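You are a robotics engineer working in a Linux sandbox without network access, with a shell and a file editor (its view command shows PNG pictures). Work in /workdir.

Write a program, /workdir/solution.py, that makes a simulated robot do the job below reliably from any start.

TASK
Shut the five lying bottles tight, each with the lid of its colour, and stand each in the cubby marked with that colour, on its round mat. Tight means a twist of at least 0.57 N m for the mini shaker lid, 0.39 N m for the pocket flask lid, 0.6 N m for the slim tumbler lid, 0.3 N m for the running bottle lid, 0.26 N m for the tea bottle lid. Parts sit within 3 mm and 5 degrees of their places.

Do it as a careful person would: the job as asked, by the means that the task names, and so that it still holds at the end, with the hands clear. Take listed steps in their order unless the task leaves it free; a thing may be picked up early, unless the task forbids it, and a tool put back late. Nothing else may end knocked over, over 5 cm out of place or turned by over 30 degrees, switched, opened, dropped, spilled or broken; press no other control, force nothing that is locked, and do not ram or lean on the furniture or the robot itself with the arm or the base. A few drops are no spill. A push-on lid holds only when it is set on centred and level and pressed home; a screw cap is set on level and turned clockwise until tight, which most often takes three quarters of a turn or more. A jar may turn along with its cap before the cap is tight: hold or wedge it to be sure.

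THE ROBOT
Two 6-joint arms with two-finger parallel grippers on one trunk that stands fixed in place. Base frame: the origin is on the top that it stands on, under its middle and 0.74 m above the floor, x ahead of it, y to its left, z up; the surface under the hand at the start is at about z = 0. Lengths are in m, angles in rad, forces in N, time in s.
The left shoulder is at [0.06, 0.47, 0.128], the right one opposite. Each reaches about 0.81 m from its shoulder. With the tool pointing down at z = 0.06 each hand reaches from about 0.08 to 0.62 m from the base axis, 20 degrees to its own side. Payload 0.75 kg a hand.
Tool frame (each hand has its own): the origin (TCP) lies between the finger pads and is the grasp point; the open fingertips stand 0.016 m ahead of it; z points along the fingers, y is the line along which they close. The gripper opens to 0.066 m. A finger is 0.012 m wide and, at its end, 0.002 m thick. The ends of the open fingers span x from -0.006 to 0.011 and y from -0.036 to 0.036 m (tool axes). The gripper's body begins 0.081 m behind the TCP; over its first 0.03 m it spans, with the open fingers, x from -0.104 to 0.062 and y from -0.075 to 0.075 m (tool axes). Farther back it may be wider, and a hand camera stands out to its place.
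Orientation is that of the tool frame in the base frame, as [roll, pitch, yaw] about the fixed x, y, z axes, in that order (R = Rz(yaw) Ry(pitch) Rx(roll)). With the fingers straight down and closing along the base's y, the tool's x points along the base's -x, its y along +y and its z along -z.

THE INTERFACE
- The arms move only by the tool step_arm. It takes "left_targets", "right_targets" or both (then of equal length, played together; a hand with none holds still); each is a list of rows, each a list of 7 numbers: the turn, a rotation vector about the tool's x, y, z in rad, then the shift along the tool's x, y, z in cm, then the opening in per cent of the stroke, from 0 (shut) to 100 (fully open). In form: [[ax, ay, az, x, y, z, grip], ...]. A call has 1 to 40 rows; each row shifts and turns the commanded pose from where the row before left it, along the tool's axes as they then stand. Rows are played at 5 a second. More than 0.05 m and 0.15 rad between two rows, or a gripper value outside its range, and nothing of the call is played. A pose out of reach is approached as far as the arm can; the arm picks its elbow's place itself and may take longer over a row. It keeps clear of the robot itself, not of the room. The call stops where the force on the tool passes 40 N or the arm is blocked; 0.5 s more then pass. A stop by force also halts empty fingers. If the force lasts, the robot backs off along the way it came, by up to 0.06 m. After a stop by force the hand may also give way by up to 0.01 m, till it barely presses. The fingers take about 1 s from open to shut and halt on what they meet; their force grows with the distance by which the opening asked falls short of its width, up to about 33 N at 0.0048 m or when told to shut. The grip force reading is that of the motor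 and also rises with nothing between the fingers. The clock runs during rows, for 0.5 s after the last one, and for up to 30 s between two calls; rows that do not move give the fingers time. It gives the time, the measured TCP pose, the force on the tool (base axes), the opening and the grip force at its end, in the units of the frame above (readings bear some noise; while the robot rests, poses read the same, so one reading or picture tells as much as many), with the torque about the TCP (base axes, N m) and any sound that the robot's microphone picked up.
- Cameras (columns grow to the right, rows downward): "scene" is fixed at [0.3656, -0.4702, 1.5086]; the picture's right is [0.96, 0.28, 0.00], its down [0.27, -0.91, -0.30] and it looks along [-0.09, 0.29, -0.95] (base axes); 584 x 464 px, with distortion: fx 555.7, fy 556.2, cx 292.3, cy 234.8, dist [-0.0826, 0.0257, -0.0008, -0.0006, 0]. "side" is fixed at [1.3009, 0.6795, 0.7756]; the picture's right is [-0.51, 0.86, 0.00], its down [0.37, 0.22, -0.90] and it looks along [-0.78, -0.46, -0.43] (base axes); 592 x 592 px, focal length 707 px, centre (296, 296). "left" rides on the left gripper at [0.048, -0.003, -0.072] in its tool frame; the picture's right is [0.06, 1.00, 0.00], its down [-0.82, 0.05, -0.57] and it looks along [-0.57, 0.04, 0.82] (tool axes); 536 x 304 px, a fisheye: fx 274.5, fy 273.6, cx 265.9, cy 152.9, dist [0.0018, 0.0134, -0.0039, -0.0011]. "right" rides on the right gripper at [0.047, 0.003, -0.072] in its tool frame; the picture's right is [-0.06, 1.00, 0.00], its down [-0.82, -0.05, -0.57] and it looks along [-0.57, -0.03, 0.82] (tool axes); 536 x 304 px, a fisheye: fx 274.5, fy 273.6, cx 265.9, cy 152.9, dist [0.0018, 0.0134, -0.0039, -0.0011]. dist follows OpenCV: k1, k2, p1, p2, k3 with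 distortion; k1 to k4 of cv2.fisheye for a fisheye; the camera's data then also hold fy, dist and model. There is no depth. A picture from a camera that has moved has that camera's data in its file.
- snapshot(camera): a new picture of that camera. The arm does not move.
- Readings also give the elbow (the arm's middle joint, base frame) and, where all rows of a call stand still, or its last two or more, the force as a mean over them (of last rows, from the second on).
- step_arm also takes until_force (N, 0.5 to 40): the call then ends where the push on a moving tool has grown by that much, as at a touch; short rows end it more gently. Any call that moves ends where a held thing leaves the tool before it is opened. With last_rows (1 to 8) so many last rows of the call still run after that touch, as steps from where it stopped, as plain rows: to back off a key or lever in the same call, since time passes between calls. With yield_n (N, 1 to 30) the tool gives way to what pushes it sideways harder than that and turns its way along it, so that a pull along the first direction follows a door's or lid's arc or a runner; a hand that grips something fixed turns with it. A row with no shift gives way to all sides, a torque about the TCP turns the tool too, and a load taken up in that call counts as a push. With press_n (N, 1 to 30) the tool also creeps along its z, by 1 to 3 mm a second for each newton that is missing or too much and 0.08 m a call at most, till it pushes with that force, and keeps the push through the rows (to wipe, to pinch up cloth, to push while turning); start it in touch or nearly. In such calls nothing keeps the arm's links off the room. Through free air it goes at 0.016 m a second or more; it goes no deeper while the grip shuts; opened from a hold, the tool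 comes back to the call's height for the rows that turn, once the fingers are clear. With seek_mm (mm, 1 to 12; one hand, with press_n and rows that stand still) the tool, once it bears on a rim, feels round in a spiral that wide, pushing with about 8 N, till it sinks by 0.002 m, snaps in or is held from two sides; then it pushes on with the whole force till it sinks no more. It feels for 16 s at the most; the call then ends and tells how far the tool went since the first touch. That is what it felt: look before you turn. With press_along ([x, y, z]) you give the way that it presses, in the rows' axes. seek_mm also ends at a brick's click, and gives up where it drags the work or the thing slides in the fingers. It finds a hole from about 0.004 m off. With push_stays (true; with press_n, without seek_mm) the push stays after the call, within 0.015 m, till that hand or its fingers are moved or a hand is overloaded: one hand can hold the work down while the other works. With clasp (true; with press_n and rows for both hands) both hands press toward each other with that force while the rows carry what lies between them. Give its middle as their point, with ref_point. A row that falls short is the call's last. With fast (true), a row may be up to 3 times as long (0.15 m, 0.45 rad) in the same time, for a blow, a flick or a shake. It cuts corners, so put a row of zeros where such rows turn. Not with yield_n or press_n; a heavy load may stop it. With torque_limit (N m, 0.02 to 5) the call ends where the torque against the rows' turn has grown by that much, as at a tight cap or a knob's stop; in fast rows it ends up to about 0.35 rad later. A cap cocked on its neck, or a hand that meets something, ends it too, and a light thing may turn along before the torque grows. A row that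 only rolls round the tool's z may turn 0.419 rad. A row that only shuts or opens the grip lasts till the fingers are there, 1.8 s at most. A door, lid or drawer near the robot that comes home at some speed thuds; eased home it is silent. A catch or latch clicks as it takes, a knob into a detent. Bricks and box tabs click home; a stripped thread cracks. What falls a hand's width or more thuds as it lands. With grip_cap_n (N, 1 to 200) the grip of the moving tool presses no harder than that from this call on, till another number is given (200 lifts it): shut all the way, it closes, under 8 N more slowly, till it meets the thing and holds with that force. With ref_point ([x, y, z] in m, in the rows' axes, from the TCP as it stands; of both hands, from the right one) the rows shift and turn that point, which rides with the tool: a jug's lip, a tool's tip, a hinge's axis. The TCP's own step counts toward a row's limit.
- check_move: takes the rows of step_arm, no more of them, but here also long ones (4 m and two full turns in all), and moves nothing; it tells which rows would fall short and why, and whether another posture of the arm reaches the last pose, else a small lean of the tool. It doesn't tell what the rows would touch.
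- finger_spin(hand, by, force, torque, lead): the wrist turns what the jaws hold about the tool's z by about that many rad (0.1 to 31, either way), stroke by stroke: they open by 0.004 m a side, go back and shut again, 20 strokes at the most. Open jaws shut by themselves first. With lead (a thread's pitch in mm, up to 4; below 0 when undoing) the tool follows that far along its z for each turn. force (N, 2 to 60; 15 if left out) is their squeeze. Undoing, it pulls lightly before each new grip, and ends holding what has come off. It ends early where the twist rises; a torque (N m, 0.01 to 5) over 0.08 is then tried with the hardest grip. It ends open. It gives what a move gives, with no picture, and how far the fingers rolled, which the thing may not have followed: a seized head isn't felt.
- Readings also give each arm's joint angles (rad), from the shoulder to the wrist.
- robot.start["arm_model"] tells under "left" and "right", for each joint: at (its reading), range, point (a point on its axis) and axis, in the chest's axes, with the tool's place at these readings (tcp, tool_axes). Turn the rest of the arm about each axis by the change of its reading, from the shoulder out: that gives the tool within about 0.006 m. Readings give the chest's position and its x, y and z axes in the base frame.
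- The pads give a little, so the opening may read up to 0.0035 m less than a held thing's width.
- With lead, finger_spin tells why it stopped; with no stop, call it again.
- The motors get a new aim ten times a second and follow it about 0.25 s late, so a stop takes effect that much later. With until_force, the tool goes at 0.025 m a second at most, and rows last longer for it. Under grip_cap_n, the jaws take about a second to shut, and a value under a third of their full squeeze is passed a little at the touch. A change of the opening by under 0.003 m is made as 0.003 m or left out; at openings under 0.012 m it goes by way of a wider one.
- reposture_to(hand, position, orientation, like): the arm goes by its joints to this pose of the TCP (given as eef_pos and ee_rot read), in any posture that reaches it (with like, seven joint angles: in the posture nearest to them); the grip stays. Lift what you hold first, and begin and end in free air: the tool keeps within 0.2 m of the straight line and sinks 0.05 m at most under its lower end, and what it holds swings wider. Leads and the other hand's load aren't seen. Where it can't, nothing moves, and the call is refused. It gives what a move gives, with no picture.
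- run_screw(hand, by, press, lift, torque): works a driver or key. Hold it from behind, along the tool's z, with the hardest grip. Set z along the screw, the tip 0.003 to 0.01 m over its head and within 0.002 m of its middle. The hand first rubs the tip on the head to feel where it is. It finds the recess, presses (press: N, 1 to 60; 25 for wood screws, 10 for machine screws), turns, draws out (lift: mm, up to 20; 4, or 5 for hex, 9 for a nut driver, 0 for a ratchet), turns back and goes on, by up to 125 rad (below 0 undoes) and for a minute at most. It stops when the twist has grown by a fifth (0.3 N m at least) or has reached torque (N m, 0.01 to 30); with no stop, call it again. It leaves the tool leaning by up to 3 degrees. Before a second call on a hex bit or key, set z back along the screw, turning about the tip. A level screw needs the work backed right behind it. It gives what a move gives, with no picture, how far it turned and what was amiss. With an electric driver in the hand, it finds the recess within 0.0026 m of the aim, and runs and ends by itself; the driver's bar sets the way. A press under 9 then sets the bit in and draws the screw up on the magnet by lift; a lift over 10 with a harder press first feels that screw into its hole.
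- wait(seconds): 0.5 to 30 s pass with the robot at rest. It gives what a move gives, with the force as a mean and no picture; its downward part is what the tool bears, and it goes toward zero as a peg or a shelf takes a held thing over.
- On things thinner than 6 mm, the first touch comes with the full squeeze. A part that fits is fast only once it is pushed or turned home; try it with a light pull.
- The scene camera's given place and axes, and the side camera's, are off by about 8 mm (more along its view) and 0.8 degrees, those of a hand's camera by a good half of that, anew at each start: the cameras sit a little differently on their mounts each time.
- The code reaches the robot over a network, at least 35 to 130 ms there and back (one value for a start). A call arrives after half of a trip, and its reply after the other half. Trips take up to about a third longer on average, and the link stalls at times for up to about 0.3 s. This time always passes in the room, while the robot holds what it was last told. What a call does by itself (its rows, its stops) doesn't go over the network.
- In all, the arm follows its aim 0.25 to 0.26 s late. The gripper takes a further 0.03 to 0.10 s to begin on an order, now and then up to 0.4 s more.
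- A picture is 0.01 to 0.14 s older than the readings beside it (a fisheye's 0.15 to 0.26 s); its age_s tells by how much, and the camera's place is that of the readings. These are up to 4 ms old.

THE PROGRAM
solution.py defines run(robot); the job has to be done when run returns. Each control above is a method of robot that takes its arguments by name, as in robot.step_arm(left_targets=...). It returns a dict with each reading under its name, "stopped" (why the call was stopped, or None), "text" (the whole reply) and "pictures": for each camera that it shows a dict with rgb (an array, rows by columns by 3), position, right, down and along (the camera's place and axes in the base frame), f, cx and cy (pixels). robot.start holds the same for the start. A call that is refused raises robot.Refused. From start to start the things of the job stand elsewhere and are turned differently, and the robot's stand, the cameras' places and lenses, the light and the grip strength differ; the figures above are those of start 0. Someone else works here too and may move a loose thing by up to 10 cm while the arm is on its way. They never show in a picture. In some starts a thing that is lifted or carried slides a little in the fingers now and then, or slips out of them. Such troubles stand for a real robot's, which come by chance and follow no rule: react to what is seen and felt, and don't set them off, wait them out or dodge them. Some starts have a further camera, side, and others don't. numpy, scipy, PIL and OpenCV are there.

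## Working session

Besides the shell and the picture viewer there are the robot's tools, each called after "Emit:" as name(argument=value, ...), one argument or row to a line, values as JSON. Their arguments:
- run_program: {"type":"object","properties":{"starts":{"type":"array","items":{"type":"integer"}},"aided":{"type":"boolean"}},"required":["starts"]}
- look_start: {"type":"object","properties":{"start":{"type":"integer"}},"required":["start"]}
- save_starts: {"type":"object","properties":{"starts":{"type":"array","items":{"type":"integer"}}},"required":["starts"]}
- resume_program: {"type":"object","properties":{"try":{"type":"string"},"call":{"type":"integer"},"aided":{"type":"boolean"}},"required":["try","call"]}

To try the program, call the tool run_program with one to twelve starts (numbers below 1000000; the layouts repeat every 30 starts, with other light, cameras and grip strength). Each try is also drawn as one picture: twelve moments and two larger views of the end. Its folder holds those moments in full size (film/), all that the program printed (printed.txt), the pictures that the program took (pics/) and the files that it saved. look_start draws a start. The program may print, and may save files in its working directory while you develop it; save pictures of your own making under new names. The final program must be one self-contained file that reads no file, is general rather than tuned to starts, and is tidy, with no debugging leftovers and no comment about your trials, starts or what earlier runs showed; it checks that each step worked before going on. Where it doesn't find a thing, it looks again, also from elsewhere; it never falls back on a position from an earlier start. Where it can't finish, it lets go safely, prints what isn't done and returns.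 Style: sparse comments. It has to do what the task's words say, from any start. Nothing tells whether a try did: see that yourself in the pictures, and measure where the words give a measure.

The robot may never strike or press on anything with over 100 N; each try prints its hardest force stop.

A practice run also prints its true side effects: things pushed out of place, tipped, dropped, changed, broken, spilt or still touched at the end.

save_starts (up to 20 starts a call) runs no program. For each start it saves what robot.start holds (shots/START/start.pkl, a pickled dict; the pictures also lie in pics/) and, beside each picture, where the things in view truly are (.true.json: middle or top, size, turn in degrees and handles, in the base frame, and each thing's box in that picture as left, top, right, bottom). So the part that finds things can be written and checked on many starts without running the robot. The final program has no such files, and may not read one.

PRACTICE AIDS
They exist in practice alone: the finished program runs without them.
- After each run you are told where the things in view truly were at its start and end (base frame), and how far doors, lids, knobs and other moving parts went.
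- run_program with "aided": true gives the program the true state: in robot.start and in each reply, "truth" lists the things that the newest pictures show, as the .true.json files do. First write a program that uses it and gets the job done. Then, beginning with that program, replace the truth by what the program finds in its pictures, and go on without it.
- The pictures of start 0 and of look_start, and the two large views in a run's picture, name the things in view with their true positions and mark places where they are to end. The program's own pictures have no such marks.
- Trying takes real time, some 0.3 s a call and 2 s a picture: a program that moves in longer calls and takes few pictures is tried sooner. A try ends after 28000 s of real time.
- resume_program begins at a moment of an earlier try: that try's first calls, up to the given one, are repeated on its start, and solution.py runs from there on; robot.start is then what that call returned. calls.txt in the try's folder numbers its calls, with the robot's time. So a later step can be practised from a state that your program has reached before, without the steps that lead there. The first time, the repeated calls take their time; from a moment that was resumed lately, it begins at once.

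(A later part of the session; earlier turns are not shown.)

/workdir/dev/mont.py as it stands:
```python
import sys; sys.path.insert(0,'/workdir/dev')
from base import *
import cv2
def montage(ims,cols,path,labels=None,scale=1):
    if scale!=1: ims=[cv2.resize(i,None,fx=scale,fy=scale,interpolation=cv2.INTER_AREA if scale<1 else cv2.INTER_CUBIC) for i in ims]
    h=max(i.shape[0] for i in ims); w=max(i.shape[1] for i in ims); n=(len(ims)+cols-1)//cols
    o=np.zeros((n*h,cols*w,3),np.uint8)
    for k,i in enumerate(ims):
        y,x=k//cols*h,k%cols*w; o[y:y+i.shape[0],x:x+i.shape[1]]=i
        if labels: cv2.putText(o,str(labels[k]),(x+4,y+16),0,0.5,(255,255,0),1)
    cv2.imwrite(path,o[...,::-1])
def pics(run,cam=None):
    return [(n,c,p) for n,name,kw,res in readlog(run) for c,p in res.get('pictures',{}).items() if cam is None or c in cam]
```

Emit:
run_program(
  starts=[72016,72017,72018,72019,72020,72021,72022,72023,72024,72025,72026,72027],
  aided=false,
)

```text
start 72016: the program ran to its end; ended at 1179 s after 650 calls; force stops 0; side effects: none; picture: runs/041_start72016/film.png
truly, at the start (base frame, m): mini shaker middle [0.357, -0.439, 0.028], turned 94.0 degrees; pocket flask middle [0.401, 0.297, 0.024], turned 89.0 degrees; slim tumbler middle [0.443, -0.197, 0.027], turned 94.0 degrees; running bottle middle [0.401, 0.407, 0.027], turned 89.0 degrees; tea bottle middle [0.414, -0.29, 0.026], turned 89.0 degrees; mini shaker lid middle [0.359, 0.018, 0.015], turned 97.0 degrees; pocket flask lid middle [0.386, -0.111, 0.016], turned 91.0 degrees; slim tumbler lid middle [0.412, 0.134, 0.014], turned 91.0 degrees; running bottle lid middle [0.431, -0.04, 0.018], turned 86.0 degrees; tea bottle lid middle [0.468,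 0.227, 0.014], turned 90.0 degrees
truly, at the end (base frame, m): mini shaker middle [0.215, 0.127, 0.085], turned 122.0 degrees; pocket flask middle [0.212, -0.255, 0.091], turned 24.0 degrees; slim tumbler middle [0.214, 0.255, 0.08], turned 122.0 degrees; running bottle middle [0.213, -0.127, 0.091], turned 30.0 degrees; tea bottle middle [0.212, 0.0, 0.087], turned -105.0 degrees; mini shaker lid middle [0.215, 0.127, 0.156], turned -127.0 degrees; pocket flask lid middle [0.212, -0.255, 0.17], turned 51.0 degrees; slim tumbler lid middle [0.214, 0.255, 0.145], turned -137.0 degrees; running bottle lid middle [0.213, -0.127, 0.172], turned -46.0 degrees; tea bottle lid middle [0.212, 0.0, 0.16], turned -53.0 degrees

start 72017: the program ran to its end; ended at 1321 s after 720 calls; force stops 0; side effects: none; picture: runs/041_start72017/film.png
truly, at the start (base frame, m): mini shaker middle [0.337, -0.421, 0.028], turned 90.0 degrees; pocket flask middle [0.37, 0.366, 0.024], turned 89.0 degrees; slim tumbler middle [0.442, -0.151, 0.027], turned 88.0 degrees; running bottle middle [0.328, 0.454, 0.027], turned 104.0 degrees; tea bottle middle [0.426, -0.249, 0.026], turned 100.0 degrees; mini shaker lid middle [0.368, 0.035, 0.015], turned 93.0 degrees; pocket flask lid middle [0.352, -0.042, 0.016], turned 91.0 degrees; slim tumbler lid middle [0.447, 0.181, 0.014], turned 85.0 degrees; running bottle lid middle [0.472, 0.03, 0.018], turned 101.0 degrees; tea bottle lid middle [0.373, 0.269, 0.014], turned 101.0 degrees
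truly, at the end (base frame, m): mini shaker middle [0.214, 0.178, 0.085], turned 104.0 degrees; pocket flask middle [0.214, -0.206, 0.091], turned 21.0 degrees; slim tumbler middle [0.215, 0.306, 0.08], turned 129.0 degrees; running bottle middle [0.214, -0.079, 0.091], turned 23.0 degrees; tea bottle middle [0.214, 0.051, 0.087], turned 138.0 degrees; mini shaker lid middle [0.214, 0.178, 0.156], turned -5.0 degrees; pocket flask lid middle [0.214, -0.206, 0.17], turned -57.0 degrees; slim tumbler lid middle [0.215, 0.306, 0.145], turned -2.0 degrees; running bottle lid middle [0.214, -0.079, 0.172], turned 88.0 degrees; tea bottle lid middle [0.214, 0.051, 0.16], turned -170.0 degrees

start 72018: the program ran to its end; ended at 1712 s after 961 calls; force stops 0; side effects: none; picture: runs/041_start72018/film.png
truly, at the start (base frame, m): mini shaker middle [0.304, -0.423, 0.028], turned 79.0 degrees; pocket flask middle [0.424, 0.278, 0.024], turned 91.0 degrees; slim tumbler middle [0.444, -0.208, 0.027], turned 95.0 degrees; running bottle middle [0.317, 0.436, 0.027], turned 86.0 degrees; tea bottle middle [0.433, -0.32, 0.026], turned 97.0 degrees; mini shaker lid middle [0.422, 0.019, 0.015], turned 82.0 degrees; pocket flask lid middle [0.419, -0.13, 0.016], turned 93.0 degrees; slim tumbler lid middle [0.409, 0.122, 0.014], turned 92.0 degrees; running bottle lid middle [0.318, -0.012, 0.018], turned 83.0 degrees; tea bottle lid middle [0.406, 0.2, 0.014], turned 98.0 degrees
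truly, at the end (base frame, m): mini shaker middle [0.215, 0.128, 0.085], turned 139.0 degrees; pocket flask middle [0.212, -0.257, 0.091], turned 21.0 degrees; slim tumbler middle [0.213, 0.255, 0.08], turned 167.0 degrees; running bottle middle [0.211, -0.129, 0.091], turned 39.0 degrees; tea bottle middle [0.215, 0.001, 0.087], turned 146.0 degrees; mini shaker lid middle [0.215, 0.128, 0.156], turned 127.0 degrees; pocket flask lid middle [0.212, -0.257, 0.17], turned 32.0 degrees; slim tumbler lid middle [0.213, 0.255, 0.145], turned 18.0 degrees; running bottle lid middle [0.211, -0.129, 0.172], turned -36.0 degrees; tea bottle lid middle [0.215, 0.001, 0.16], turned -111.0 degrees
Setback: the slim tumbler is not where it should be

start 72019: the program ran to its end; ended at 1463 s after 812 calls; force stops 1, the hardest at 40 N; side effects: none; picture: runs/041_start72019/film.png
truly, at the start (base frame, m): mini shaker middle [0.319, -0.412, 0.028], turned 78.0 degrees; pocket flask middle [0.414, 0.313, 0.024], turned 82.0 degrees; slim tumbler middle [0.433, -0.204, 0.027], turned 93.0 degrees; running bottle middle [0.389, 0.402, 0.027], turned 93.0 degrees; tea bottle middle [0.37, -0.295, 0.026], turned 87.0 degrees; mini shaker lid middle [0.446, 0.028, 0.015], turned 81.0 degrees; pocket flask lid middle [0.347, -0.09, 0.016], turned 84.0 degrees; slim tumbler lid middle [0.411, 0.128, 0.014], turned 90.0 degrees; running bottle lid middle [0.447, -0.043, 0.018], turned 90.0 degrees; tea bottle lid middle [0.434, 0.221, 0.014], turned 88.0 degrees
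truly, at the end (base frame, m): mini shaker middle [0.214, 0.128, 0.085], turned 140.0 degrees; pocket flask middle [0.213, -0.257, 0.091], turned 7.0 degrees; slim tumbler middle [0.215, 0.256, 0.08], turned 134.0 degrees; running bottle middle [0.213, -0.128, 0.091], turned 30.0 degrees; tea bottle middle [0.215, -0.001, 0.087], turned -99.0 degrees; mini shaker lid middle [0.214, 0.128, 0.156], turned 112.0 degrees; pocket flask lid middle [0.213, -0.257, 0.17], turned -67.0 degrees; slim tumbler lid middle [0.215, 0.256, 0.145], turned -126.0 degrees; running bottle lid middle [0.213, -0.128, 0.172], turned 63.0 degrees; tea bottle lid middle [0.215, -0.001, 0.16], turned -71.0 degrees
Setback: the right arm was stopped: stopped in row 3 (right hand): the force on the tool passed its limit at 40 N (the readings are from after the stop); the commanded pose is now the measured one

start 72020: the program ran to its end; ended at 1346 s after 722 calls; force stops 0; side effects: none; picture: runs/041_start72020/film.png
truly, at the start (base frame, m): mini shaker middle [0.363, -0.456, 0.028], turned 100.0 degrees; pocket flask middle [0.366, 0.296, 0.024], turned 86.0 degrees; slim tumbler middle [0.322, -0.203, 0.027], turned 82.0 degrees; running bottle middle [0.318, 0.458, 0.027], turned 101.0 degrees; tea bottle middle [0.313, -0.305, 0.026], turned 95.0 degrees; mini shaker lid middle [0.32, -0.001, 0.015], turned 103.0 degrees; pocket flask lid middle [0.325, -0.11, 0.016], turned 88.0 degrees; slim tumbler lid middle [0.365, 0.127, 0.014], turned 79.0 degrees; running bottle lid middle [0.436, 0.026, 0.018], turned 98.0 degrees; tea bottle lid middle [0.308, 0.215, 0.014], turned 96.0 degrees
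truly, at the end (base frame, m): mini shaker middle [0.164, 0.128, 0.085], turned 131.0 degrees; pocket flask middle [0.163, -0.256, 0.091], turned 66.0 degrees; slim tumbler middle [0.164, 0.257, 0.08], turned 146.0 degrees; running bottle middle [0.165, -0.128, 0.091], turned 37.0 degrees; tea bottle middle [0.164, 0.0, 0.087], turned -104.0 degrees; mini shaker lid middle [0.164, 0.128, 0.156], turned -107.0 degrees; pocket flask lid middle [0.163, -0.256, 0.17], turned -48.0 degrees; slim tumbler lid middle [0.164, 0.257, 0.145], turned -148.0 degrees; running bottle lid middle [0.165, -0.128, 0.172], turned 114.0 degrees; tea bottle lid middle [0.164, 0.0, 0.16], turned -52.0 degrees

start 72021: the program ran to its end; ended at 1303 s after 708 calls; force stops 0; side effects: none; picture: runs/041_start72021/film.png
truly, at the start (base frame, m): mini shaker middle [0.363, -0.392, 0.028], turned 96.0 degrees; pocket flask middle [0.43, 0.354, 0.024], turned 76.0 degrees; slim tumbler middle [0.381, -0.159, 0.027], turned 95.0 degrees; running bottle middle [0.321, 0.529, 0.027], turned 101.0 degrees; tea bottle middle [0.391, -0.282, 0.026], turned 90.0 degrees; mini shaker lid middle [0.353, 0.065, 0.015], turned 99.0 degrees; pocket flask lid middle [0.319, -0.039, 0.016], turned 78.0 degrees; slim tumbler lid middle [0.349, 0.172, 0.014], turned 92.0 degrees; running bottle lid middle [0.442, 0.097, 0.018], turned 98.0 degrees; tea bottle lid middle [0.431, 0.237, 0.014], turned 91.0 degrees
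truly, at the end (base frame, m): mini shaker middle [0.216, 0.177, 0.085], turned 117.0 degrees; pocket flask middle [0.214, -0.206, 0.091], turned 38.0 degrees; slim tumbler middle [0.214, 0.305, 0.08], turned 123.0 degrees; running bottle middle [0.215, -0.077, 0.091], turned 44.0 degrees; tea bottle middle [0.215, 0.051, 0.087], turned 131.0 degrees; mini shaker lid middle [0.216, 0.177, 0.156], turned -168.0 degrees; pocket flask lid middle [0.214, -0.206, 0.17], turned -72.0 degrees; slim tumbler lid middle [0.214, 0.305, 0.145], turned -134.0 degrees; running bottle lid middle [0.215, -0.077, 0.172], turned -147.0 degrees; tea bottle lid middle [0.215, 0.051, 0.16], turned -150.0 degrees

start 72022: the program ran to its end; ended at 1408 s after 743 calls; force stops 0; side effects: none; picture: runs/041_start72022/film.png
truly, at the start (base frame, m): mini shaker middle [0.316, -0.407, 0.028], turned 83.0 degrees; pocket flask middle [0.375, 0.278, 0.024], turned 90.0 degrees; slim tumbler middle [0.35, -0.214, 0.027], turned 101.0 degrees; running bottle middle [0.371, 0.409, 0.027], turned 83.0 degrees; tea bottle middle [0.351, -0.311, 0.026], turned 91.0 degrees; mini shaker lid middle [0.406, 0.041, 0.015], turned 86.0 degrees; pocket flask lid middle [0.365, -0.13, 0.016], turned 92.0 degrees; slim tumbler lid middle [0.283, 0.111, 0.014], turned 98.0 degrees; running bottle lid middle [0.35, -0.039, 0.018], turned 80.0 degrees; tea bottle lid middle [0.387, 0.208, 0.014], turned 92.0 degrees
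truly, at the end (base frame, m): mini shaker middle [0.165, 0.128, 0.085], turned 111.0 degrees; pocket flask middle [0.163, -0.255, 0.091], turned 17.0 degrees; slim tumbler middle [0.164, 0.255, 0.08], turned 155.0 degrees; running bottle middle [0.165, -0.128, 0.091], turned 41.0 degrees; tea bottle middle [0.163, 0.0, 0.087], turned -105.0 degrees; mini shaker lid middle [0.165, 0.128, 0.156], turned -141.0 degrees; pocket flask lid middle [0.163, -0.255, 0.17], turned 89.0 degrees; slim tumbler lid middle [0.164, 0.255, 0.145], turned -157.0 degrees; running bottle lid middle [0.165, -0.128, 0.172], turned -162.0 degrees; tea bottle lid middle [0.163, 0.0, 0.16], turned -109.0 degrees
Setback: the right arm was stopped: stopped in row 7 (right hand): the held thing left the tool; the commanded pose is now the measured one

start 72023: the program ran to its end; ended at 1299 s after 714 calls; force stops 0; side effects: none; picture: runs/041_start72023/film.png
truly, at the start (base frame, m): mini shaker middle [0.358, -0.427, 0.028], turned 84.0 degrees; pocket flask middle [0.358, 0.315, 0.024], turned 91.0 degrees; slim tumbler middle [0.393, -0.182, 0.027], turned 101.0 degrees; running bottle middle [0.363, 0.425, 0.027], turned 82.0 degrees; tea bottle middle [0.398, -0.272, 0.026], turned 90.0 degrees; mini shaker lid middle [0.439, 0.023, 0.015], turned 87.0 degrees; pocket flask lid middle [0.353, -0.093, 0.016], turned 93.0 degrees; slim tumbler lid middle [0.327, 0.144, 0.014], turned 98.0 degrees; running bottle lid middle [0.339, -0.023, 0.018], turned 79.0 degrees; tea bottle lid middle [0.441, 0.247, 0.014], turned 91.0 degrees
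truly, at the end (base frame, m): mini shaker middle [0.214, 0.128, 0.085], turned 140.0 degrees; pocket flask middle [0.215, -0.256, 0.091], turned 26.0 degrees; slim tumbler middle [0.215, 0.255, 0.08], turned 149.0 degrees; running bottle middle [0.213, -0.129, 0.091], turned 28.0 degrees; tea bottle middle [0.214, 0.001, 0.087], turned 157.0 degrees; mini shaker lid middle [0.214, 0.128, 0.156], turned 163.0 degrees; pocket flask lid middle [0.215, -0.256, 0.17], turned -41.0 degrees; slim tumbler lid middle [0.215, 0.255, 0.145], turned -101.0 degrees; running bottle lid middle [0.213, -0.129, 0.172], turned -53.0 degrees; tea bottle lid middle [0.214, 0.001, 0.16], turned 156.0 degrees

start 72024: the program ran to its end; ended at 1376 s after 760 calls; force stops 0; side effects: none; picture: runs/041_start72024/film.png
truly, at the start (base frame, m): mini shaker middle [0.331, -0.45, 0.028], turned 88.0 degrees; pocket flask middle [0.384, 0.282, 0.024], turned 92.0 degrees; slim tumbler middle [0.42, -0.201, 0.027], turned 87.0 degrees; running bottle middle [0.353, 0.437, 0.027], turned 101.0 degrees; tea bottle middle [0.387, -0.313, 0.026], turned 93.0 degrees; mini shaker lid middle [0.38, 0.005, 0.015], turned 91.0 degrees; pocket flask lid middle [0.385, -0.126, 0.016], turned 94.0 degrees; slim tumbler lid middle [0.435, 0.131, 0.014], turned 84.0 degrees; running bottle lid middle [0.477, 0.006, 0.018], turned 98.0 degrees; tea bottle lid middle [0.402, 0.208, 0.014], turned 94.0 degrees
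truly, at the end (base frame, m): mini shaker middle [0.214, 0.127, 0.085], turned 137.0 degrees; pocket flask middle [0.214, -0.257, 0.091], turned 29.0 degrees; slim tumbler middle [0.216, 0.255, 0.08], turned 90.0 degrees; running bottle middle [0.213, -0.129, 0.091], turned 40.0 degrees; tea bottle middle [0.213, 0.001, 0.087], turned -86.0 degrees; mini shaker lid middle [0.214, 0.127, 0.156], turned 75.0 degrees; pocket flask lid middle [0.214, -0.257, 0.17], turned 33.0 degrees; slim tumbler lid middle [0.216, 0.255, 0.145], turned -157.0 degrees; running bottle lid middle [0.213, -0.129, 0.172], turned -16.0 degrees; tea bottle lid middle [0.213, 0.001, 0.16], turned -77.0 degrees

start 72025: the program ran to its end; ended at 1406 s after 792 calls; force stops 0; side effects: none; picture: runs/041_start72025/film.png
truly, at the start (base frame, m): mini shaker middle [0.375, -0.424, 0.028], turned 95.0 degrees; pocket flask middle [0.426, 0.295, 0.024], turned 86.0 degrees; slim tumbler middle [0.397, -0.22, 0.027], turned 94.0 degrees; running bottle middle [0.301, 0.42, 0.027], turned 106.0 degrees; tea bottle middle [0.404, -0.296, 0.026], turned 91.0 degrees; mini shaker lid middle [0.368, 0.033, 0.015], turned 98.0 degrees; pocket flask lid middle [0.389, -0.111, 0.016], turned 88.0 degrees; slim tumbler lid middle [0.367, 0.111, 0.014], turned 91.0 degrees; running bottle lid middle [0.456, 0.0, 0.018], turned 103.0 degrees; tea bottle lid middle [0.438, 0.223, 0.014], turned 92.0 degrees
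truly, at the end (base frame, m): mini shaker middle [0.214, 0.128, 0.085], turned 146.0 degrees; pocket flask middle [0.214, -0.256, 0.091], turned 29.0 degrees; slim tumbler middle [0.215, 0.255, 0.08], turned 129.0 degrees; running bottle middle [0.214, -0.128, 0.091], turned 23.0 degrees; tea bottle middle [0.213, 0.0, 0.087], turned -103.0 degrees; mini shaker lid middle [0.214, 0.128, 0.156], turned -142.0 degrees; pocket flask lid middle [0.214, -0.256, 0.17], turned -49.0 degrees; slim tumbler lid middle [0.215, 0.255, 0.145], turned -121.0 degrees; running bottle lid middle [0.214, -0.128, 0.172], turned 75.0 degrees; tea bottle lid middle [0.213, 0.0, 0.16], turned -96.0 degrees

start 72026: the program ran to its end; ended at 1378 s after 732 calls; force stops 0; side effects: none; picture: runs/041_start72026/film.png
truly, at the start (base frame, m): mini shaker middle [0.329, -0.452, 0.028], turned 88.0 degrees; pocket flask middle [0.385, 0.339, 0.024], turned 88.0 degrees; slim tumbler middle [0.443, -0.16, 0.027], turned 93.0 degrees; running bottle middle [0.366, 0.52, 0.027], turned 91.0 degrees; tea bottle middle [0.409, -0.276, 0.026], turned 89.0 degrees; mini shaker lid middle [0.378, 0.003, 0.015], turned 91.0 degrees; pocket flask lid middle [0.36, -0.068, 0.016], turned 90.0 degrees; slim tumbler lid middle [0.422, 0.172, 0.014], turned 90.0 degrees; running bottle lid middle [0.41, 0.074, 0.018], turned 88.0 degrees; tea bottle lid middle [0.463, 0.242, 0.014], turned 90.0 degrees
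truly, at the end (base frame, m): mini shaker middle [0.215, 0.177, 0.085], turned 127.0 degrees; pocket flask middle [0.213, -0.206, 0.091], turned 9.0 degrees; slim tumbler middle [0.215, 0.306, 0.08], turned 121.0 degrees; running bottle middle [0.214, -0.077, 0.091], turned 39.0 degrees; tea bottle middle [0.215, 0.05, 0.087], turned 139.0 degrees; mini shaker lid middle [0.215, 0.177, 0.156], turned 174.0 degrees; pocket flask lid middle [0.213, -0.206, 0.17], turned -126.0 degrees; slim tumbler lid middle [0.215, 0.306, 0.145], turned 146.0 degrees; running bottle lid middle [0.214, -0.077, 0.172], turned -92.0 degrees; tea bottle lid middle [0.215, 0.05, 0.16], turned -27.0 degrees

start 72027: the program ran to its end; ended at 1464 s after 812 calls; force stops 0; side effects: none; picture: runs/041_start72027/film.png
truly, at the start (base frame, m): mini shaker middle [0.372, -0.413, 0.028], turned 101.0 degrees; pocket flask middle [0.361, 0.336, 0.024], turned 88.0 degrees; slim tumbler middle [0.445, -0.148, 0.027], turned 98.0 degrees; running bottle middle [0.337, 0.442, 0.027], turned 97.0 degrees; tea bottle middle [0.426, -0.265, 0.026], turned 88.0 degrees; mini shaker lid middle [0.316, 0.041, 0.015], turned 104.0 degrees; pocket flask lid middle [0.338, -0.071, 0.016], turned 90.0 degrees; slim tumbler lid middle [0.392, 0.18, 0.014], turned 95.0 degrees; running bottle lid middle [0.428, 0.003, 0.018], turned 94.0 degrees; tea bottle lid middle [0.482, 0.253, 0.014], turned 89.0 degrees
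truly, at the end (base frame, m): mini shaker middle [0.215, 0.178, 0.085], turned 120.0 degrees; pocket flask middle [0.215, -0.206, 0.091], turned 68.0 degrees; slim tumbler middle [0.213, 0.306, 0.08], turned 103.0 degrees; running bottle middle [0.213, -0.079, 0.091], turned 48.0 degrees; tea bottle middle [0.214, 0.051, 0.087], turned 104.0 degrees; mini shaker lid middle [0.215, 0.178, 0.156], turned 101.0 degrees; pocket flask lid middle [0.215, -0.206, 0.17], turned -47.0 degrees; slim tumbler lid middle [0.213, 0.306, 0.145], turned -142.0 degrees; running bottle lid middle [0.213, -0.079, 0.172], turned -84.0 degrees; tea bottle lid middle [0.214, 0.051, 0.16], turned -161.0 degrees
```

View /workdir/runs/041_start72022/film.png

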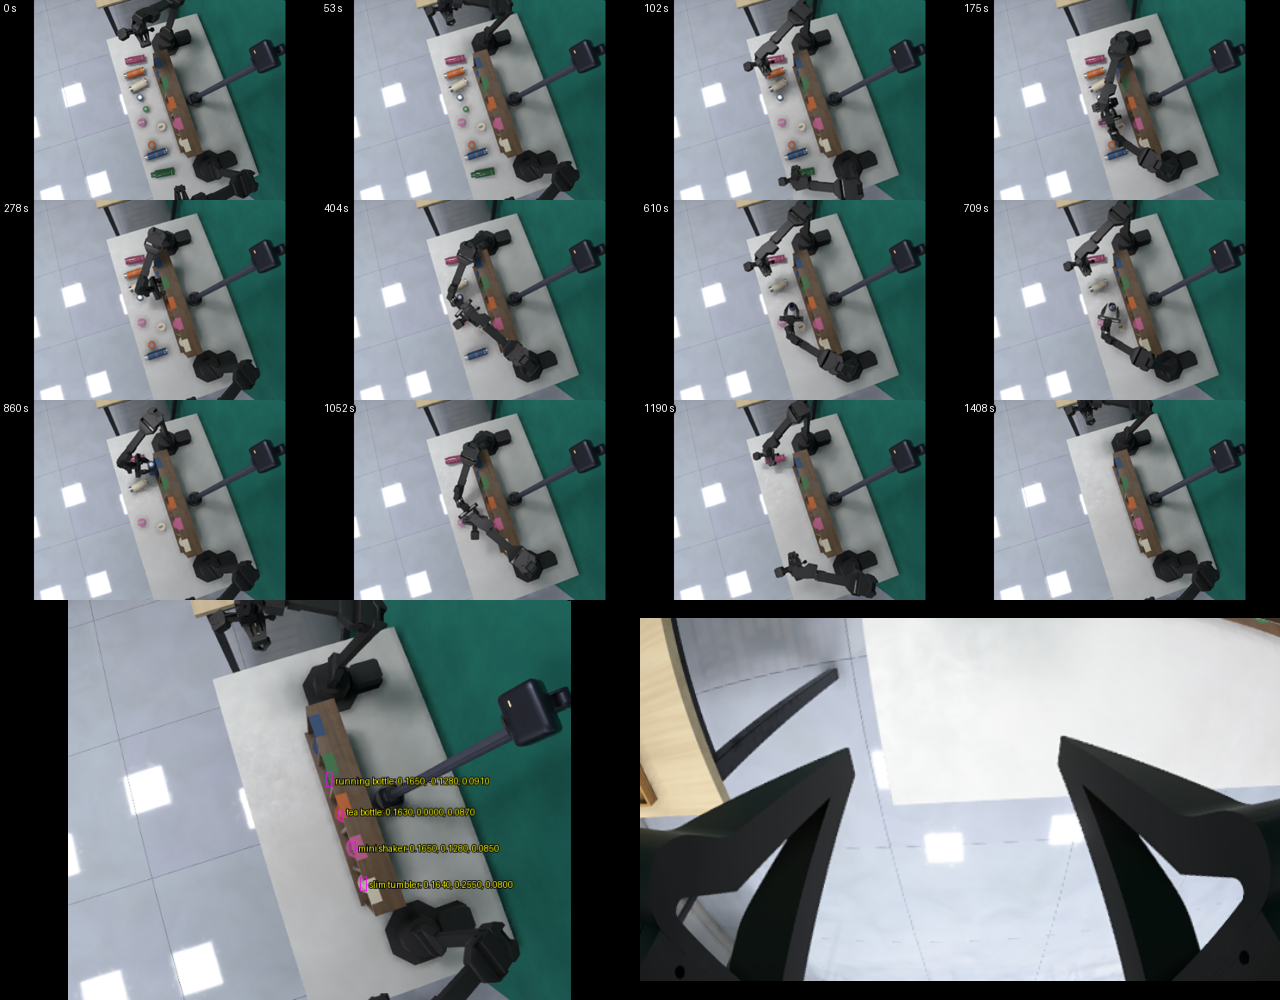

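```bash
cd /workdir/runs; ls 041_start72022; for s in 72018 72019 72022; do echo == $s; cat 041_start$s/printed.txt; done; grep -n -iE "stop|left the|thud" 041_start72022/calls.txt | cut -c1-220 | head -40; head -5 041_start72022/calls.txt | cut -c1-250; cat ../dev/mp.py
```

```text
calls.txt
film
film.png
pics
printed.txt
solution.py
== 72018
Setback: the slim tumbler is not where it should be
== 72019
Setback: the right arm was stopped: stopped in row 3 (right hand): the force on the tool passed its limit at 40 N (the readings are from after the stop); the commanded pose is now the measured one
== 72022
Setback: the right arm was stopped: stopped in row 7 (right hand): the held thing left the tool; the commanded pose is now the measured one
1 5.2 s step_arm
2 10.2 s step_arm
3 10.3 s snapshot
4 21.4 s step_arm
5 21.5 s snapshot
from mont import *
import glob,sys
run=sys.argv[1]; ns=sys.argv[2].split(','); cols=int(sys.argv[3]); sc=float(sys.argv[4])
ims=[cv2.imread(glob.glob('/workdir/runs/%s/pics/%03d_*.png'%(run,int(n)))[0])[...,::-1] for n in ns]
ims=[(255*(i/255.)**.7).astype(np.uint8) for i in ims]
montage(ims,cols,'/workdir/pics/m.png',ns,sc)
```

```bash
cd /workdir/runs; for s in 72018 72019 72022; do echo == $s; ls 041_start$s/pics | wc -l; ls 041_start$s/pics | grep -E "scene.png|side.png" | tr '\n' ' '; echo; done; cat 041_start72022/pics/$(ls 041_start72022/pics | grep json | head -20 | tail -1); sed -n 880,1033p ../solution.py
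```

```text
== 72018
452
000_scene.png 000_side.png 004_scene.png 024_scene.png 125_scene.png 241_scene.png 304_scene.png 320_scene.png 410_scene.png 495_scene.png 582_scene.png 630_scene.png 653_scene.png 742_scene.png 856_scene.png 879_scene.png 970_scene.png 
== 72019
366
000_scene.png 000_side.png 004_scene.png 023_scene.png 135_scene.png 200_scene.png 216_scene.png 228_scene.png 327_scene.png 384_scene.png 500_scene.png 545_scene.png 572_scene.png 658_scene.png 709_scene.png 738_scene.png 823_scene.png 
== 72022
352
000_scene.png 000_side.png 005_scene.png 025_scene.png 132_scene.png 190_scene.png 286_scene.png 322_scene.png 375_scene.png 390_scene.png 465_scene.png 506_scene.png 606_scene.png 640_scene.png 750_scene.png 
{"position": [0.355, 0.4035, 0.1222], "right": [-0.0492, 0.9985, -0.0244], "down": [0.8527, 0.0547, 0.5195], "along": [0.5201, 0.0047, -0.8541], "f": 274.5, "cx": 265.9, "cy": 152.9, "fy": 273.6, "dist": [0.0018, 0.0134, -0.0039, -0.0011], "model": "fisheye", "age_s": 0.246}# ---------------------------------------------------------------- moving an arm

def yielding(side, q):
    """How far each joint trails its aim through friction, and how far it droops under the arm's weight."""
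    weight = np.linalg.norm(link_frames(side, q)[[2, 4, 5], :2, 3] - shoulder(side)[:2], axis=1) @ [7.2, 9.3, 4]
    return np.array([4, 0.5 + 1.35 * weight, 5.5, 3, 2, 4.5]) / 1000, np.array([0, 3.8 * weight, 0, 0, 0, 0]) / 1000


class Arm:
    FINEST = np.array([0.7, 1.2, 1.5, 2, 2, 3]) / 1000
    STIFFNESS = np.array([43, 265, 227, 78, 37, 10.4])  # of the joints, in N m a radian

    def __init__(self, world, side):
        self.world, self.side = world, side
        self.linkage = Linkage(world.belief, side, world.reading)
        self.tool = Frame(world.belief, np.eye(4), [0, 0, 0, 0.0003, 0.0003, 0.0015], self.linkage, Fingers(self.width))
        self.flank, self.opening, self.load = np.zeros(6), 100, None

    @property
    def width(self):
        return self.world.reading[self.side + '_width']

    @property
    def twist(self):
        """The torque against a clockwise roll."""
        return -self.T[:3, 2] @ self.world.reading[self.side + '_ft_torque']

    @property
    def T(self):
        return self.tool.T

    @property
    def q(self):
        return solve_joints(self.side, self.T)

    @property
    def heading(self):
        """Where the side of a downward hand that has no camera points."""
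        return bearing(-self.T[:3, 0])

    def spheres(self):
        return arm_spheres(self.side, self.q, self.width)

    def space(self):
        load = self.load and (self.load.local, self.load.shape)
        return self.world.space(self.side, [self.load], self.width, load, True)

    def to_read(self, postures):
        """What the joints read when the fingers truly are where these postures put them."""
        return solve_joints(self.side, forward(self.side, postures) @ inverse(self.tool.local)) - self.linkage.error

    def call(self, control, passed=(), **arguments):
        reading = self.world.reading = getattr(self.world.robot, control)(**arguments)
        self.linkage.advance([*passed, read_joints(reading, self.side)])
        other = self.world.arms[OTHER[self.side]]
        other.linkage.advance([read_joints(reading, other.side)])
        return reading

    def row(self, step):
        return np.r_[rotvec(step[:3, :3]), 100 * step[:3, 3], self.opening].round(6).tolist()

    def play(self, postures, rest=1, opening=None, **options):
        """Runs the joints through postures, aiming past them by their friction; gives the reason of a stop.
        Before the fingers take a new opening the aim is eased, lest the arm creep on."""
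        q, flank, aims = self.linkage.read, self.flank, []
        for posture in [q, *postures]:
            flank = np.clip(flank + (posture - q) / self.FINEST, -1, 1)
            friction, droop = yielding(self.side, posture)
            aims.append(posture + flank * friction - droop)
            q = posture
        if opening is not None:
            aims.append(q - droop)
        poses = forward(self.side, np.array(aims))
        rows = [self.row(inverse(A) @ B) for A, B in zip(poses, poses[1:])]
        self.opening = self.opening if opening is None else opening
        rows += [self.row(np.eye(4))] * rest
        stopped = self.call('step_arm', postures[:-1], **{self.side + '_targets': rows}, **options)['stopped']
        aimed = self.linkage.read if stopped or 'press_n' in options else aims[-1]
        self.flank = np.clip((aimed + droop - self.linkage.read) / friction, -1, 1)
        return stopped

    def follow(self, path, speed, **options):
        """Runs along a path of true postures, easing in and out."""
        path = self.to_read(path)
        path += np.linspace(1, 0, len(path))[:, None] * (self.linkage.read - path[0])
        poses = forward(self.side, path)
        moves = np.array([apart(A, B) for A, B in zip(poses, poses[1:])])
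        ticks = np.max([moves[:, 0] / (speed / 5), moves[:, 1] / 0.085, np.abs(np.diff(path, axis=0)).max(1) / 0.13], 0)
        clock = np.r_[0, np.cumsum(ticks + 1e-6)]
        count = int(np.ceil(clock[-1] + 1.5))
        pace = np.minimum(1, np.minimum(np.arange(count) + 1, count - np.arange(count)) / 2.5)
        when = np.cumsum(pace) / pace.sum() * clock[-1]
        postures = np.array([np.interp(when, clock, joint) for joint in path.T]).T
        for part in np.array_split(postures, 1 + count // 39):
            stopped = self.play(part, **options)
            if stopped:
                raise Trouble('the %s arm was stopped: %s' % (self.side, stopped))

    def glide(self, T, speed=0.06, **options):
        path = straight(self.side, self.T, T)
        if not followable(path):
            raise Trouble('the %s arm cannot go straight there' % self.side)
        self.follow(path, speed, **options)

    def travel(self, T, margin=0.025):
        path = route(self.space(), self.q, solve_joints(self.side, T), margin, bool(self.load))
        self.follow(path, 0.13 if self.load else 0.17)

    def withdraw(self):
        """Backs straight out of a tight place, by the way that leaves the most room."""
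        back, lengths = -self.T[:3, 2], np.arange(0, 0.1, 0.01)
        flat = back * [1, 1, 0]
        ways = unit(np.array([back, flat, flat + 0.2 * Z, back + Z, Z]))
        poses = placed(*(ways.T[..., None] * lengths)) @ self.T
        gaps = self.space().gap(solve_joints(self.side, poses))
        merit = 3 * np.minimum.accumulate(gaps, 1) + gaps.clip(max=0.02) - 0.02 * lengths
        way, length = np.unravel_index(merit.argmax(), merit.shape)
        if length:
            self.glide(poses[way, length], 0.04)

    def settle(self, T, within=0.001):
        """Nudges the arm till the tool is at T."""
        for _ in range(5):
            start = self.T
            distance, angle = apart(start, T)
            if distance < within and angle < 8 * within:
                return
            self.glide(T)
            pushed = np.linalg.norm(self.world.reading[self.side + '_contact_force'][:2]) > 20
            stuck = pushed and apart(start, self.T)[0] < 0.0018
            if np.linalg.norm((self.T - T)[:2, 3]) > (0.0045 if stuck else 0.011):
                raise Trouble('the %s hand is held back' % self.side)
            if stuck:
                return

    def grip(self, width):
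        self.play([], opening=min(100.0, 100 * float(width) / OPEN))

    def push(self, force):
        """Shifts the joints' aims so that the hand, held where it is, adds this force."""
        q = self.linkage.read
        T = forward(self.side, q)
        torques = force @ (about(T[:3, 3]) @ joint_screws(self.side, q))[3:]
        step = inverse(T) @ forward(self.side, q + torques / self.STIFFNESS / 3)
        self.call('step_arm', **{self.side + '_targets': [self.row(step)] * 3})

    def roll(self, angle, step, lead=0.0, **options):
        """Turns the wrist clockwise by steps, sinking by lead for each radian; gives the reason of a stop."""
        angles = np.linspace(0, angle, 2 + int(abs(angle) / step))[1:]
        postures = solve_joints(self.side, forward(self.side, self.linkage.read) @ placed(0, 0, lead * angles, angles))
        if not followable(np.vstack([self.linkage.read, postures])):
            raise Trouble('the %s wrist cannot turn that far' % self.side)
        return self.play(postures, **options)
```

```bash
cd /workdir/runs; for a in "72022 345 392" "72019 170 230" "72018 280 322"; do set -- $a; echo == $1; ls 041_start$1/pics | grep png | awk -F_ -v a=$2 -v b=$3 '$1+0>=a && $1+0<=b' | tr '\n' ' '; echo; done; echo; ls 041_start72018/pics | grep png | awk -F_ '$1+0>=830 && $1+0<=882' | tr '\n' ' '
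```

```text
== 72022
346_left.png 350_left.png 352_left.png 360_left.png 375_scene.png 377_left.png 379_left.png 381_left.png 384_right.png 386_right.png 388_right.png 390_scene.png 392_right.png 
== 72019
173_right.png 178_right.png 182_right.png 190_right.png 200_scene.png 202_left.png 204_left.png 206_left.png 210_right.png 212_right.png 214_right.png 216_scene.png 219_right.png 224_right.png 226_right.png 228_scene.png 230_right.png 
== 72018
288_right.png 291_left.png 302_left.png 304_scene.png 306_left.png 308_left.png 310_left.png 313_right.png 315_right.png 317_right.png 320_scene.png 322_left.png 

835_right.png 838_right.png 842_right.png 845_right.png 850_right.png 852_right.png 854_right.png 856_scene.png 859_left.png 861_left.png 864_left.png 868_left.png 870_left.png 878_left.png 879_scene.png 882_left.png 
```

```bash
cd /workdir/dev; ls ../runs/041_start72022/pics | grep png | awk -F_ '$1+0>=320 && $1+0<=346' | tr '\n' ' '; python3 mp.py 041_start72022 322,346,350,352,360,375 3 0.8; cp ../pics/m.png ../pics/m22.png; python3 mp.py 041_start72019 173,178,182,190,200,216 3 0.8; cp ../pics/m.png ../pics/m19.png; ls ../runs/041_start72018/pics | grep png | awk -F_ '$1+0>=240 && $1+0<=304' | tr '\n' ' '; ls ../runs/041_start72019/pics | grep png | awk -F_ '$1+0>=135 && $1+0<=200' | tr '\n' ' '; sed -n 165,200p ../runs/041_start72019/calls.txt | tr '\n' ';'
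```

```text
320_right.png 322_scene.png 324_right.png 326_right.png 332_right.png 336_right.png 340_left.png 342_left.png 346_left.png 241_scene.png 244_left.png 246_left.png 249_left.png 257_left.png 260_right.png 262_right.png 266_right.png 269_right.png 271_right.png 272_right.png 279_right.png 288_right.png 291_left.png 302_left.png 304_scene.png 135_scene.png 140_right.png 142_right.png 148_right.png 155_right.png 158_right.png 161_right.png 163_right.png 166_right.png 173_right.png 178_right.png 182_right.png 190_right.png 200_scene.png 165 305.4 s step_arm;166 307.2 s step_arm;167 315.8 s step_arm;168 316.8 s step_arm;169 316.9 s snapshot;170 319.3 s step_arm;171 319.3 s snapshot;172 322.3 s step_arm;173 322.4 s snapshot;174 326.6 s step_arm;175 326.7 s snapshot;176 331.6 s step_arm;177 333.8 s step_arm;178 333.8 s snapshot;179 336.9 s step_arm;180 337.0 s snapshot;181 341.4 s step_arm;182 341.5 s snapshot;183 346.3 s step_arm;184 346.4 s snapshot;185 351.6 s step_arm;186 352.8 s step_arm;187 352.9 s snapshot;188 354.4 s step_arm;189 355.6 s step_arm;190 356.8 s step_arm;191 359.0 s step_arm;192 359.1 s snapshot;193 361.4 s step_arm;194 361.5 s snapshot;195 363.0 s step_arm;196 363.1 s snapshot;197 368.7 s step_arm;198 368.8 s snapshot;199 370.4 s step_arm;200 370.5 s snapshot;
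```

View /workdir/pics/m22.png

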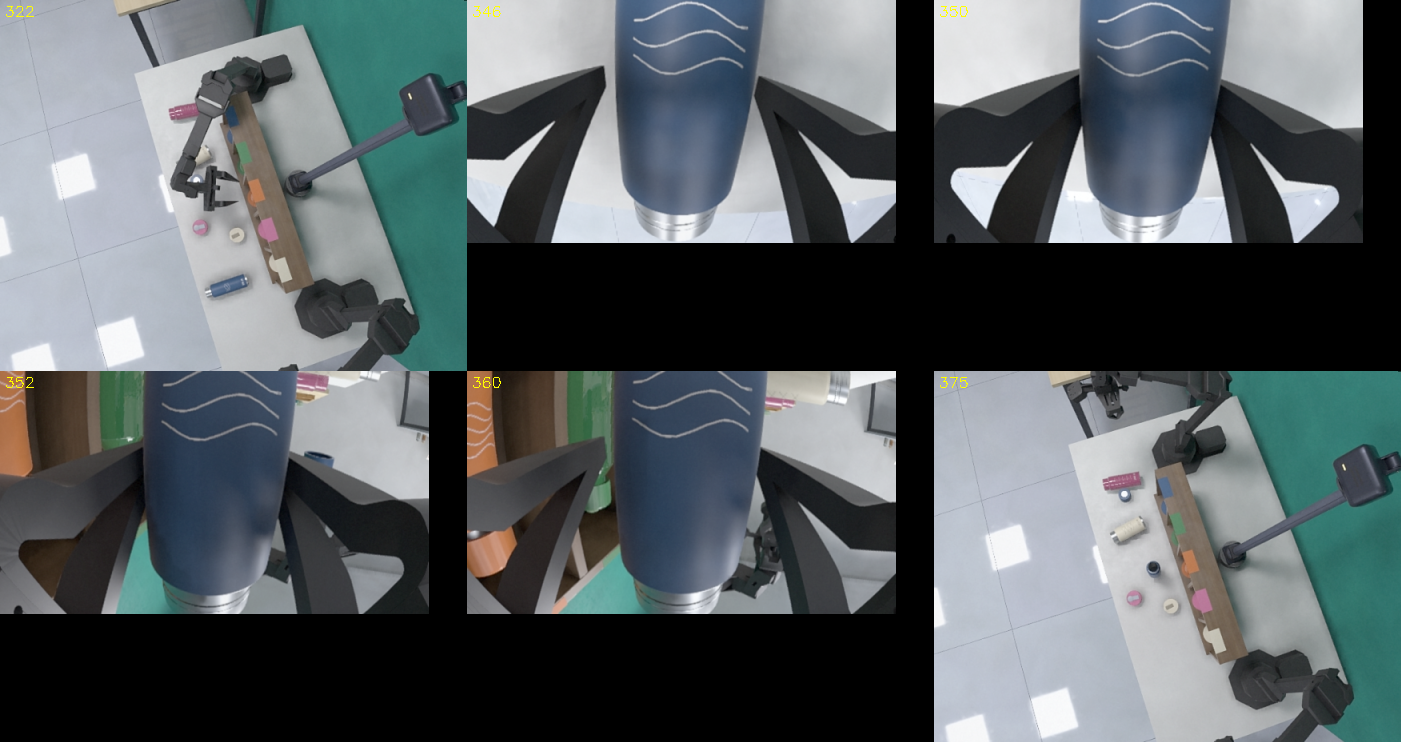

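View /workdir/pics/m19.png

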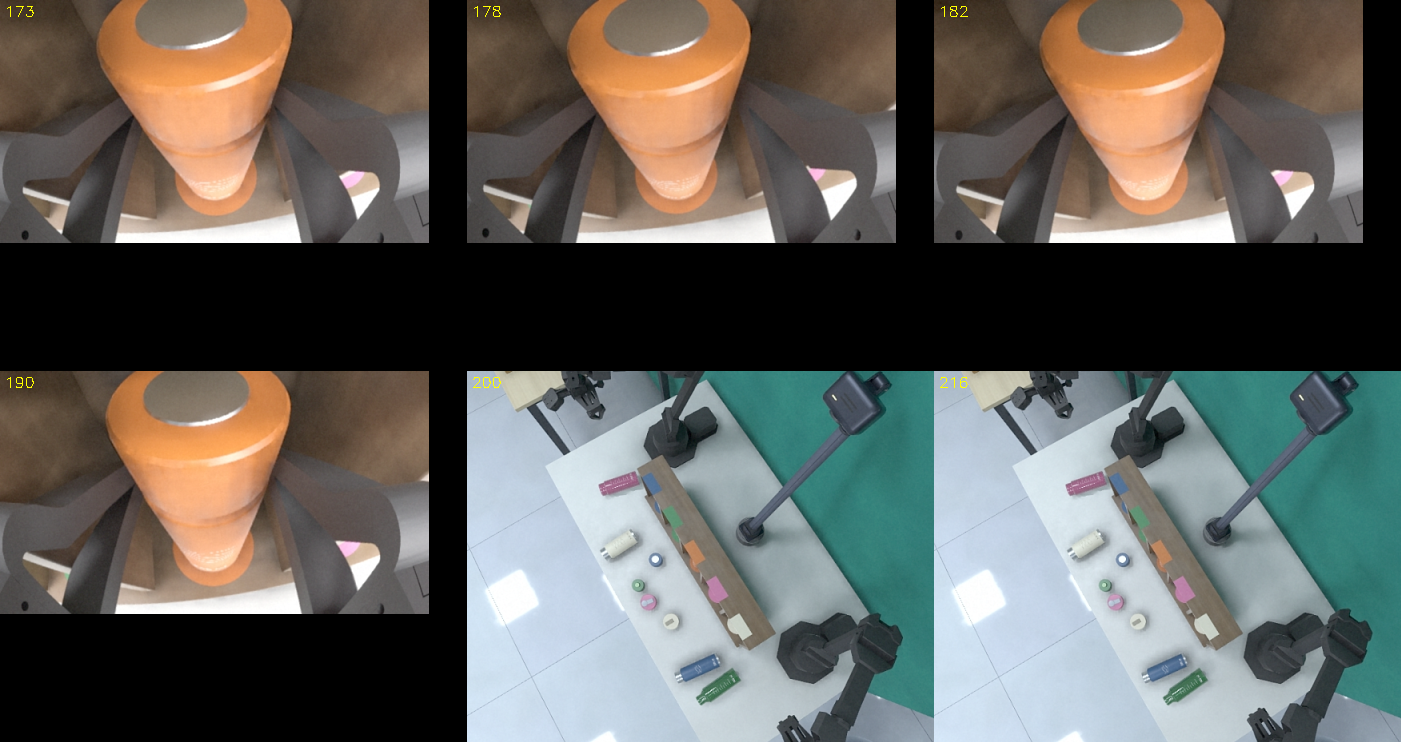

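```bash
cd /workdir/dev; python3 mp.py 041_start72022 332,336,352,360,384,386 3 0.9; cp ../pics/m.png ../pics/m22.png; python3 mp.py 041_start72018 260,262,266,269,271,272,279,288,291,302,304,320 4 0.65; cp ../pics/m.png ../pics/m18.png; sed -n 345,376p ../runs/041_start72022/calls.txt | tr '\n' ';'; ls ../runs/041_start72022/film
```

```text
345 671.5 s step_arm;346 671.6 s snapshot;347 678.3 s step_arm;348 678.5 s snapshot;349 680.2 s step_arm;350 680.4 s snapshot;351 681.9 s step_arm;352 684.0 s step_arm;353 684.1 s snapshot;354 686.3 s step_arm;355 687.9 s step_arm;356 688.0 s snapshot;357 695.4 s step_arm;358 702.6 s step_arm;359 702.7 s snapshot;360 704.5 s step_arm;361 704.6 s snapshot;362 706.1 s step_arm;363 708.6 s step_arm;364 708.7 s snapshot;365 710.2 s step_arm;366 711.5 s step_arm;367 712.7 s step_arm;368 714.6 s step_arm;369 716.2 s step_arm;370 716.3 s snapshot;371 720.3 s step_arm;372 720.5 s snapshot;373 723.6 s step_arm;374 725.0 s step_arm;375 726.4 s step_arm;376 727.9 s step_arm;00_0s.png
01_53s.png
02_102s.png
03_175s.png
04_278s.png
05_404s.png
06_610s.png
07_709s.png
08_860s.png
09_1052s.png
10_1190s.png
11_1408s.png
```

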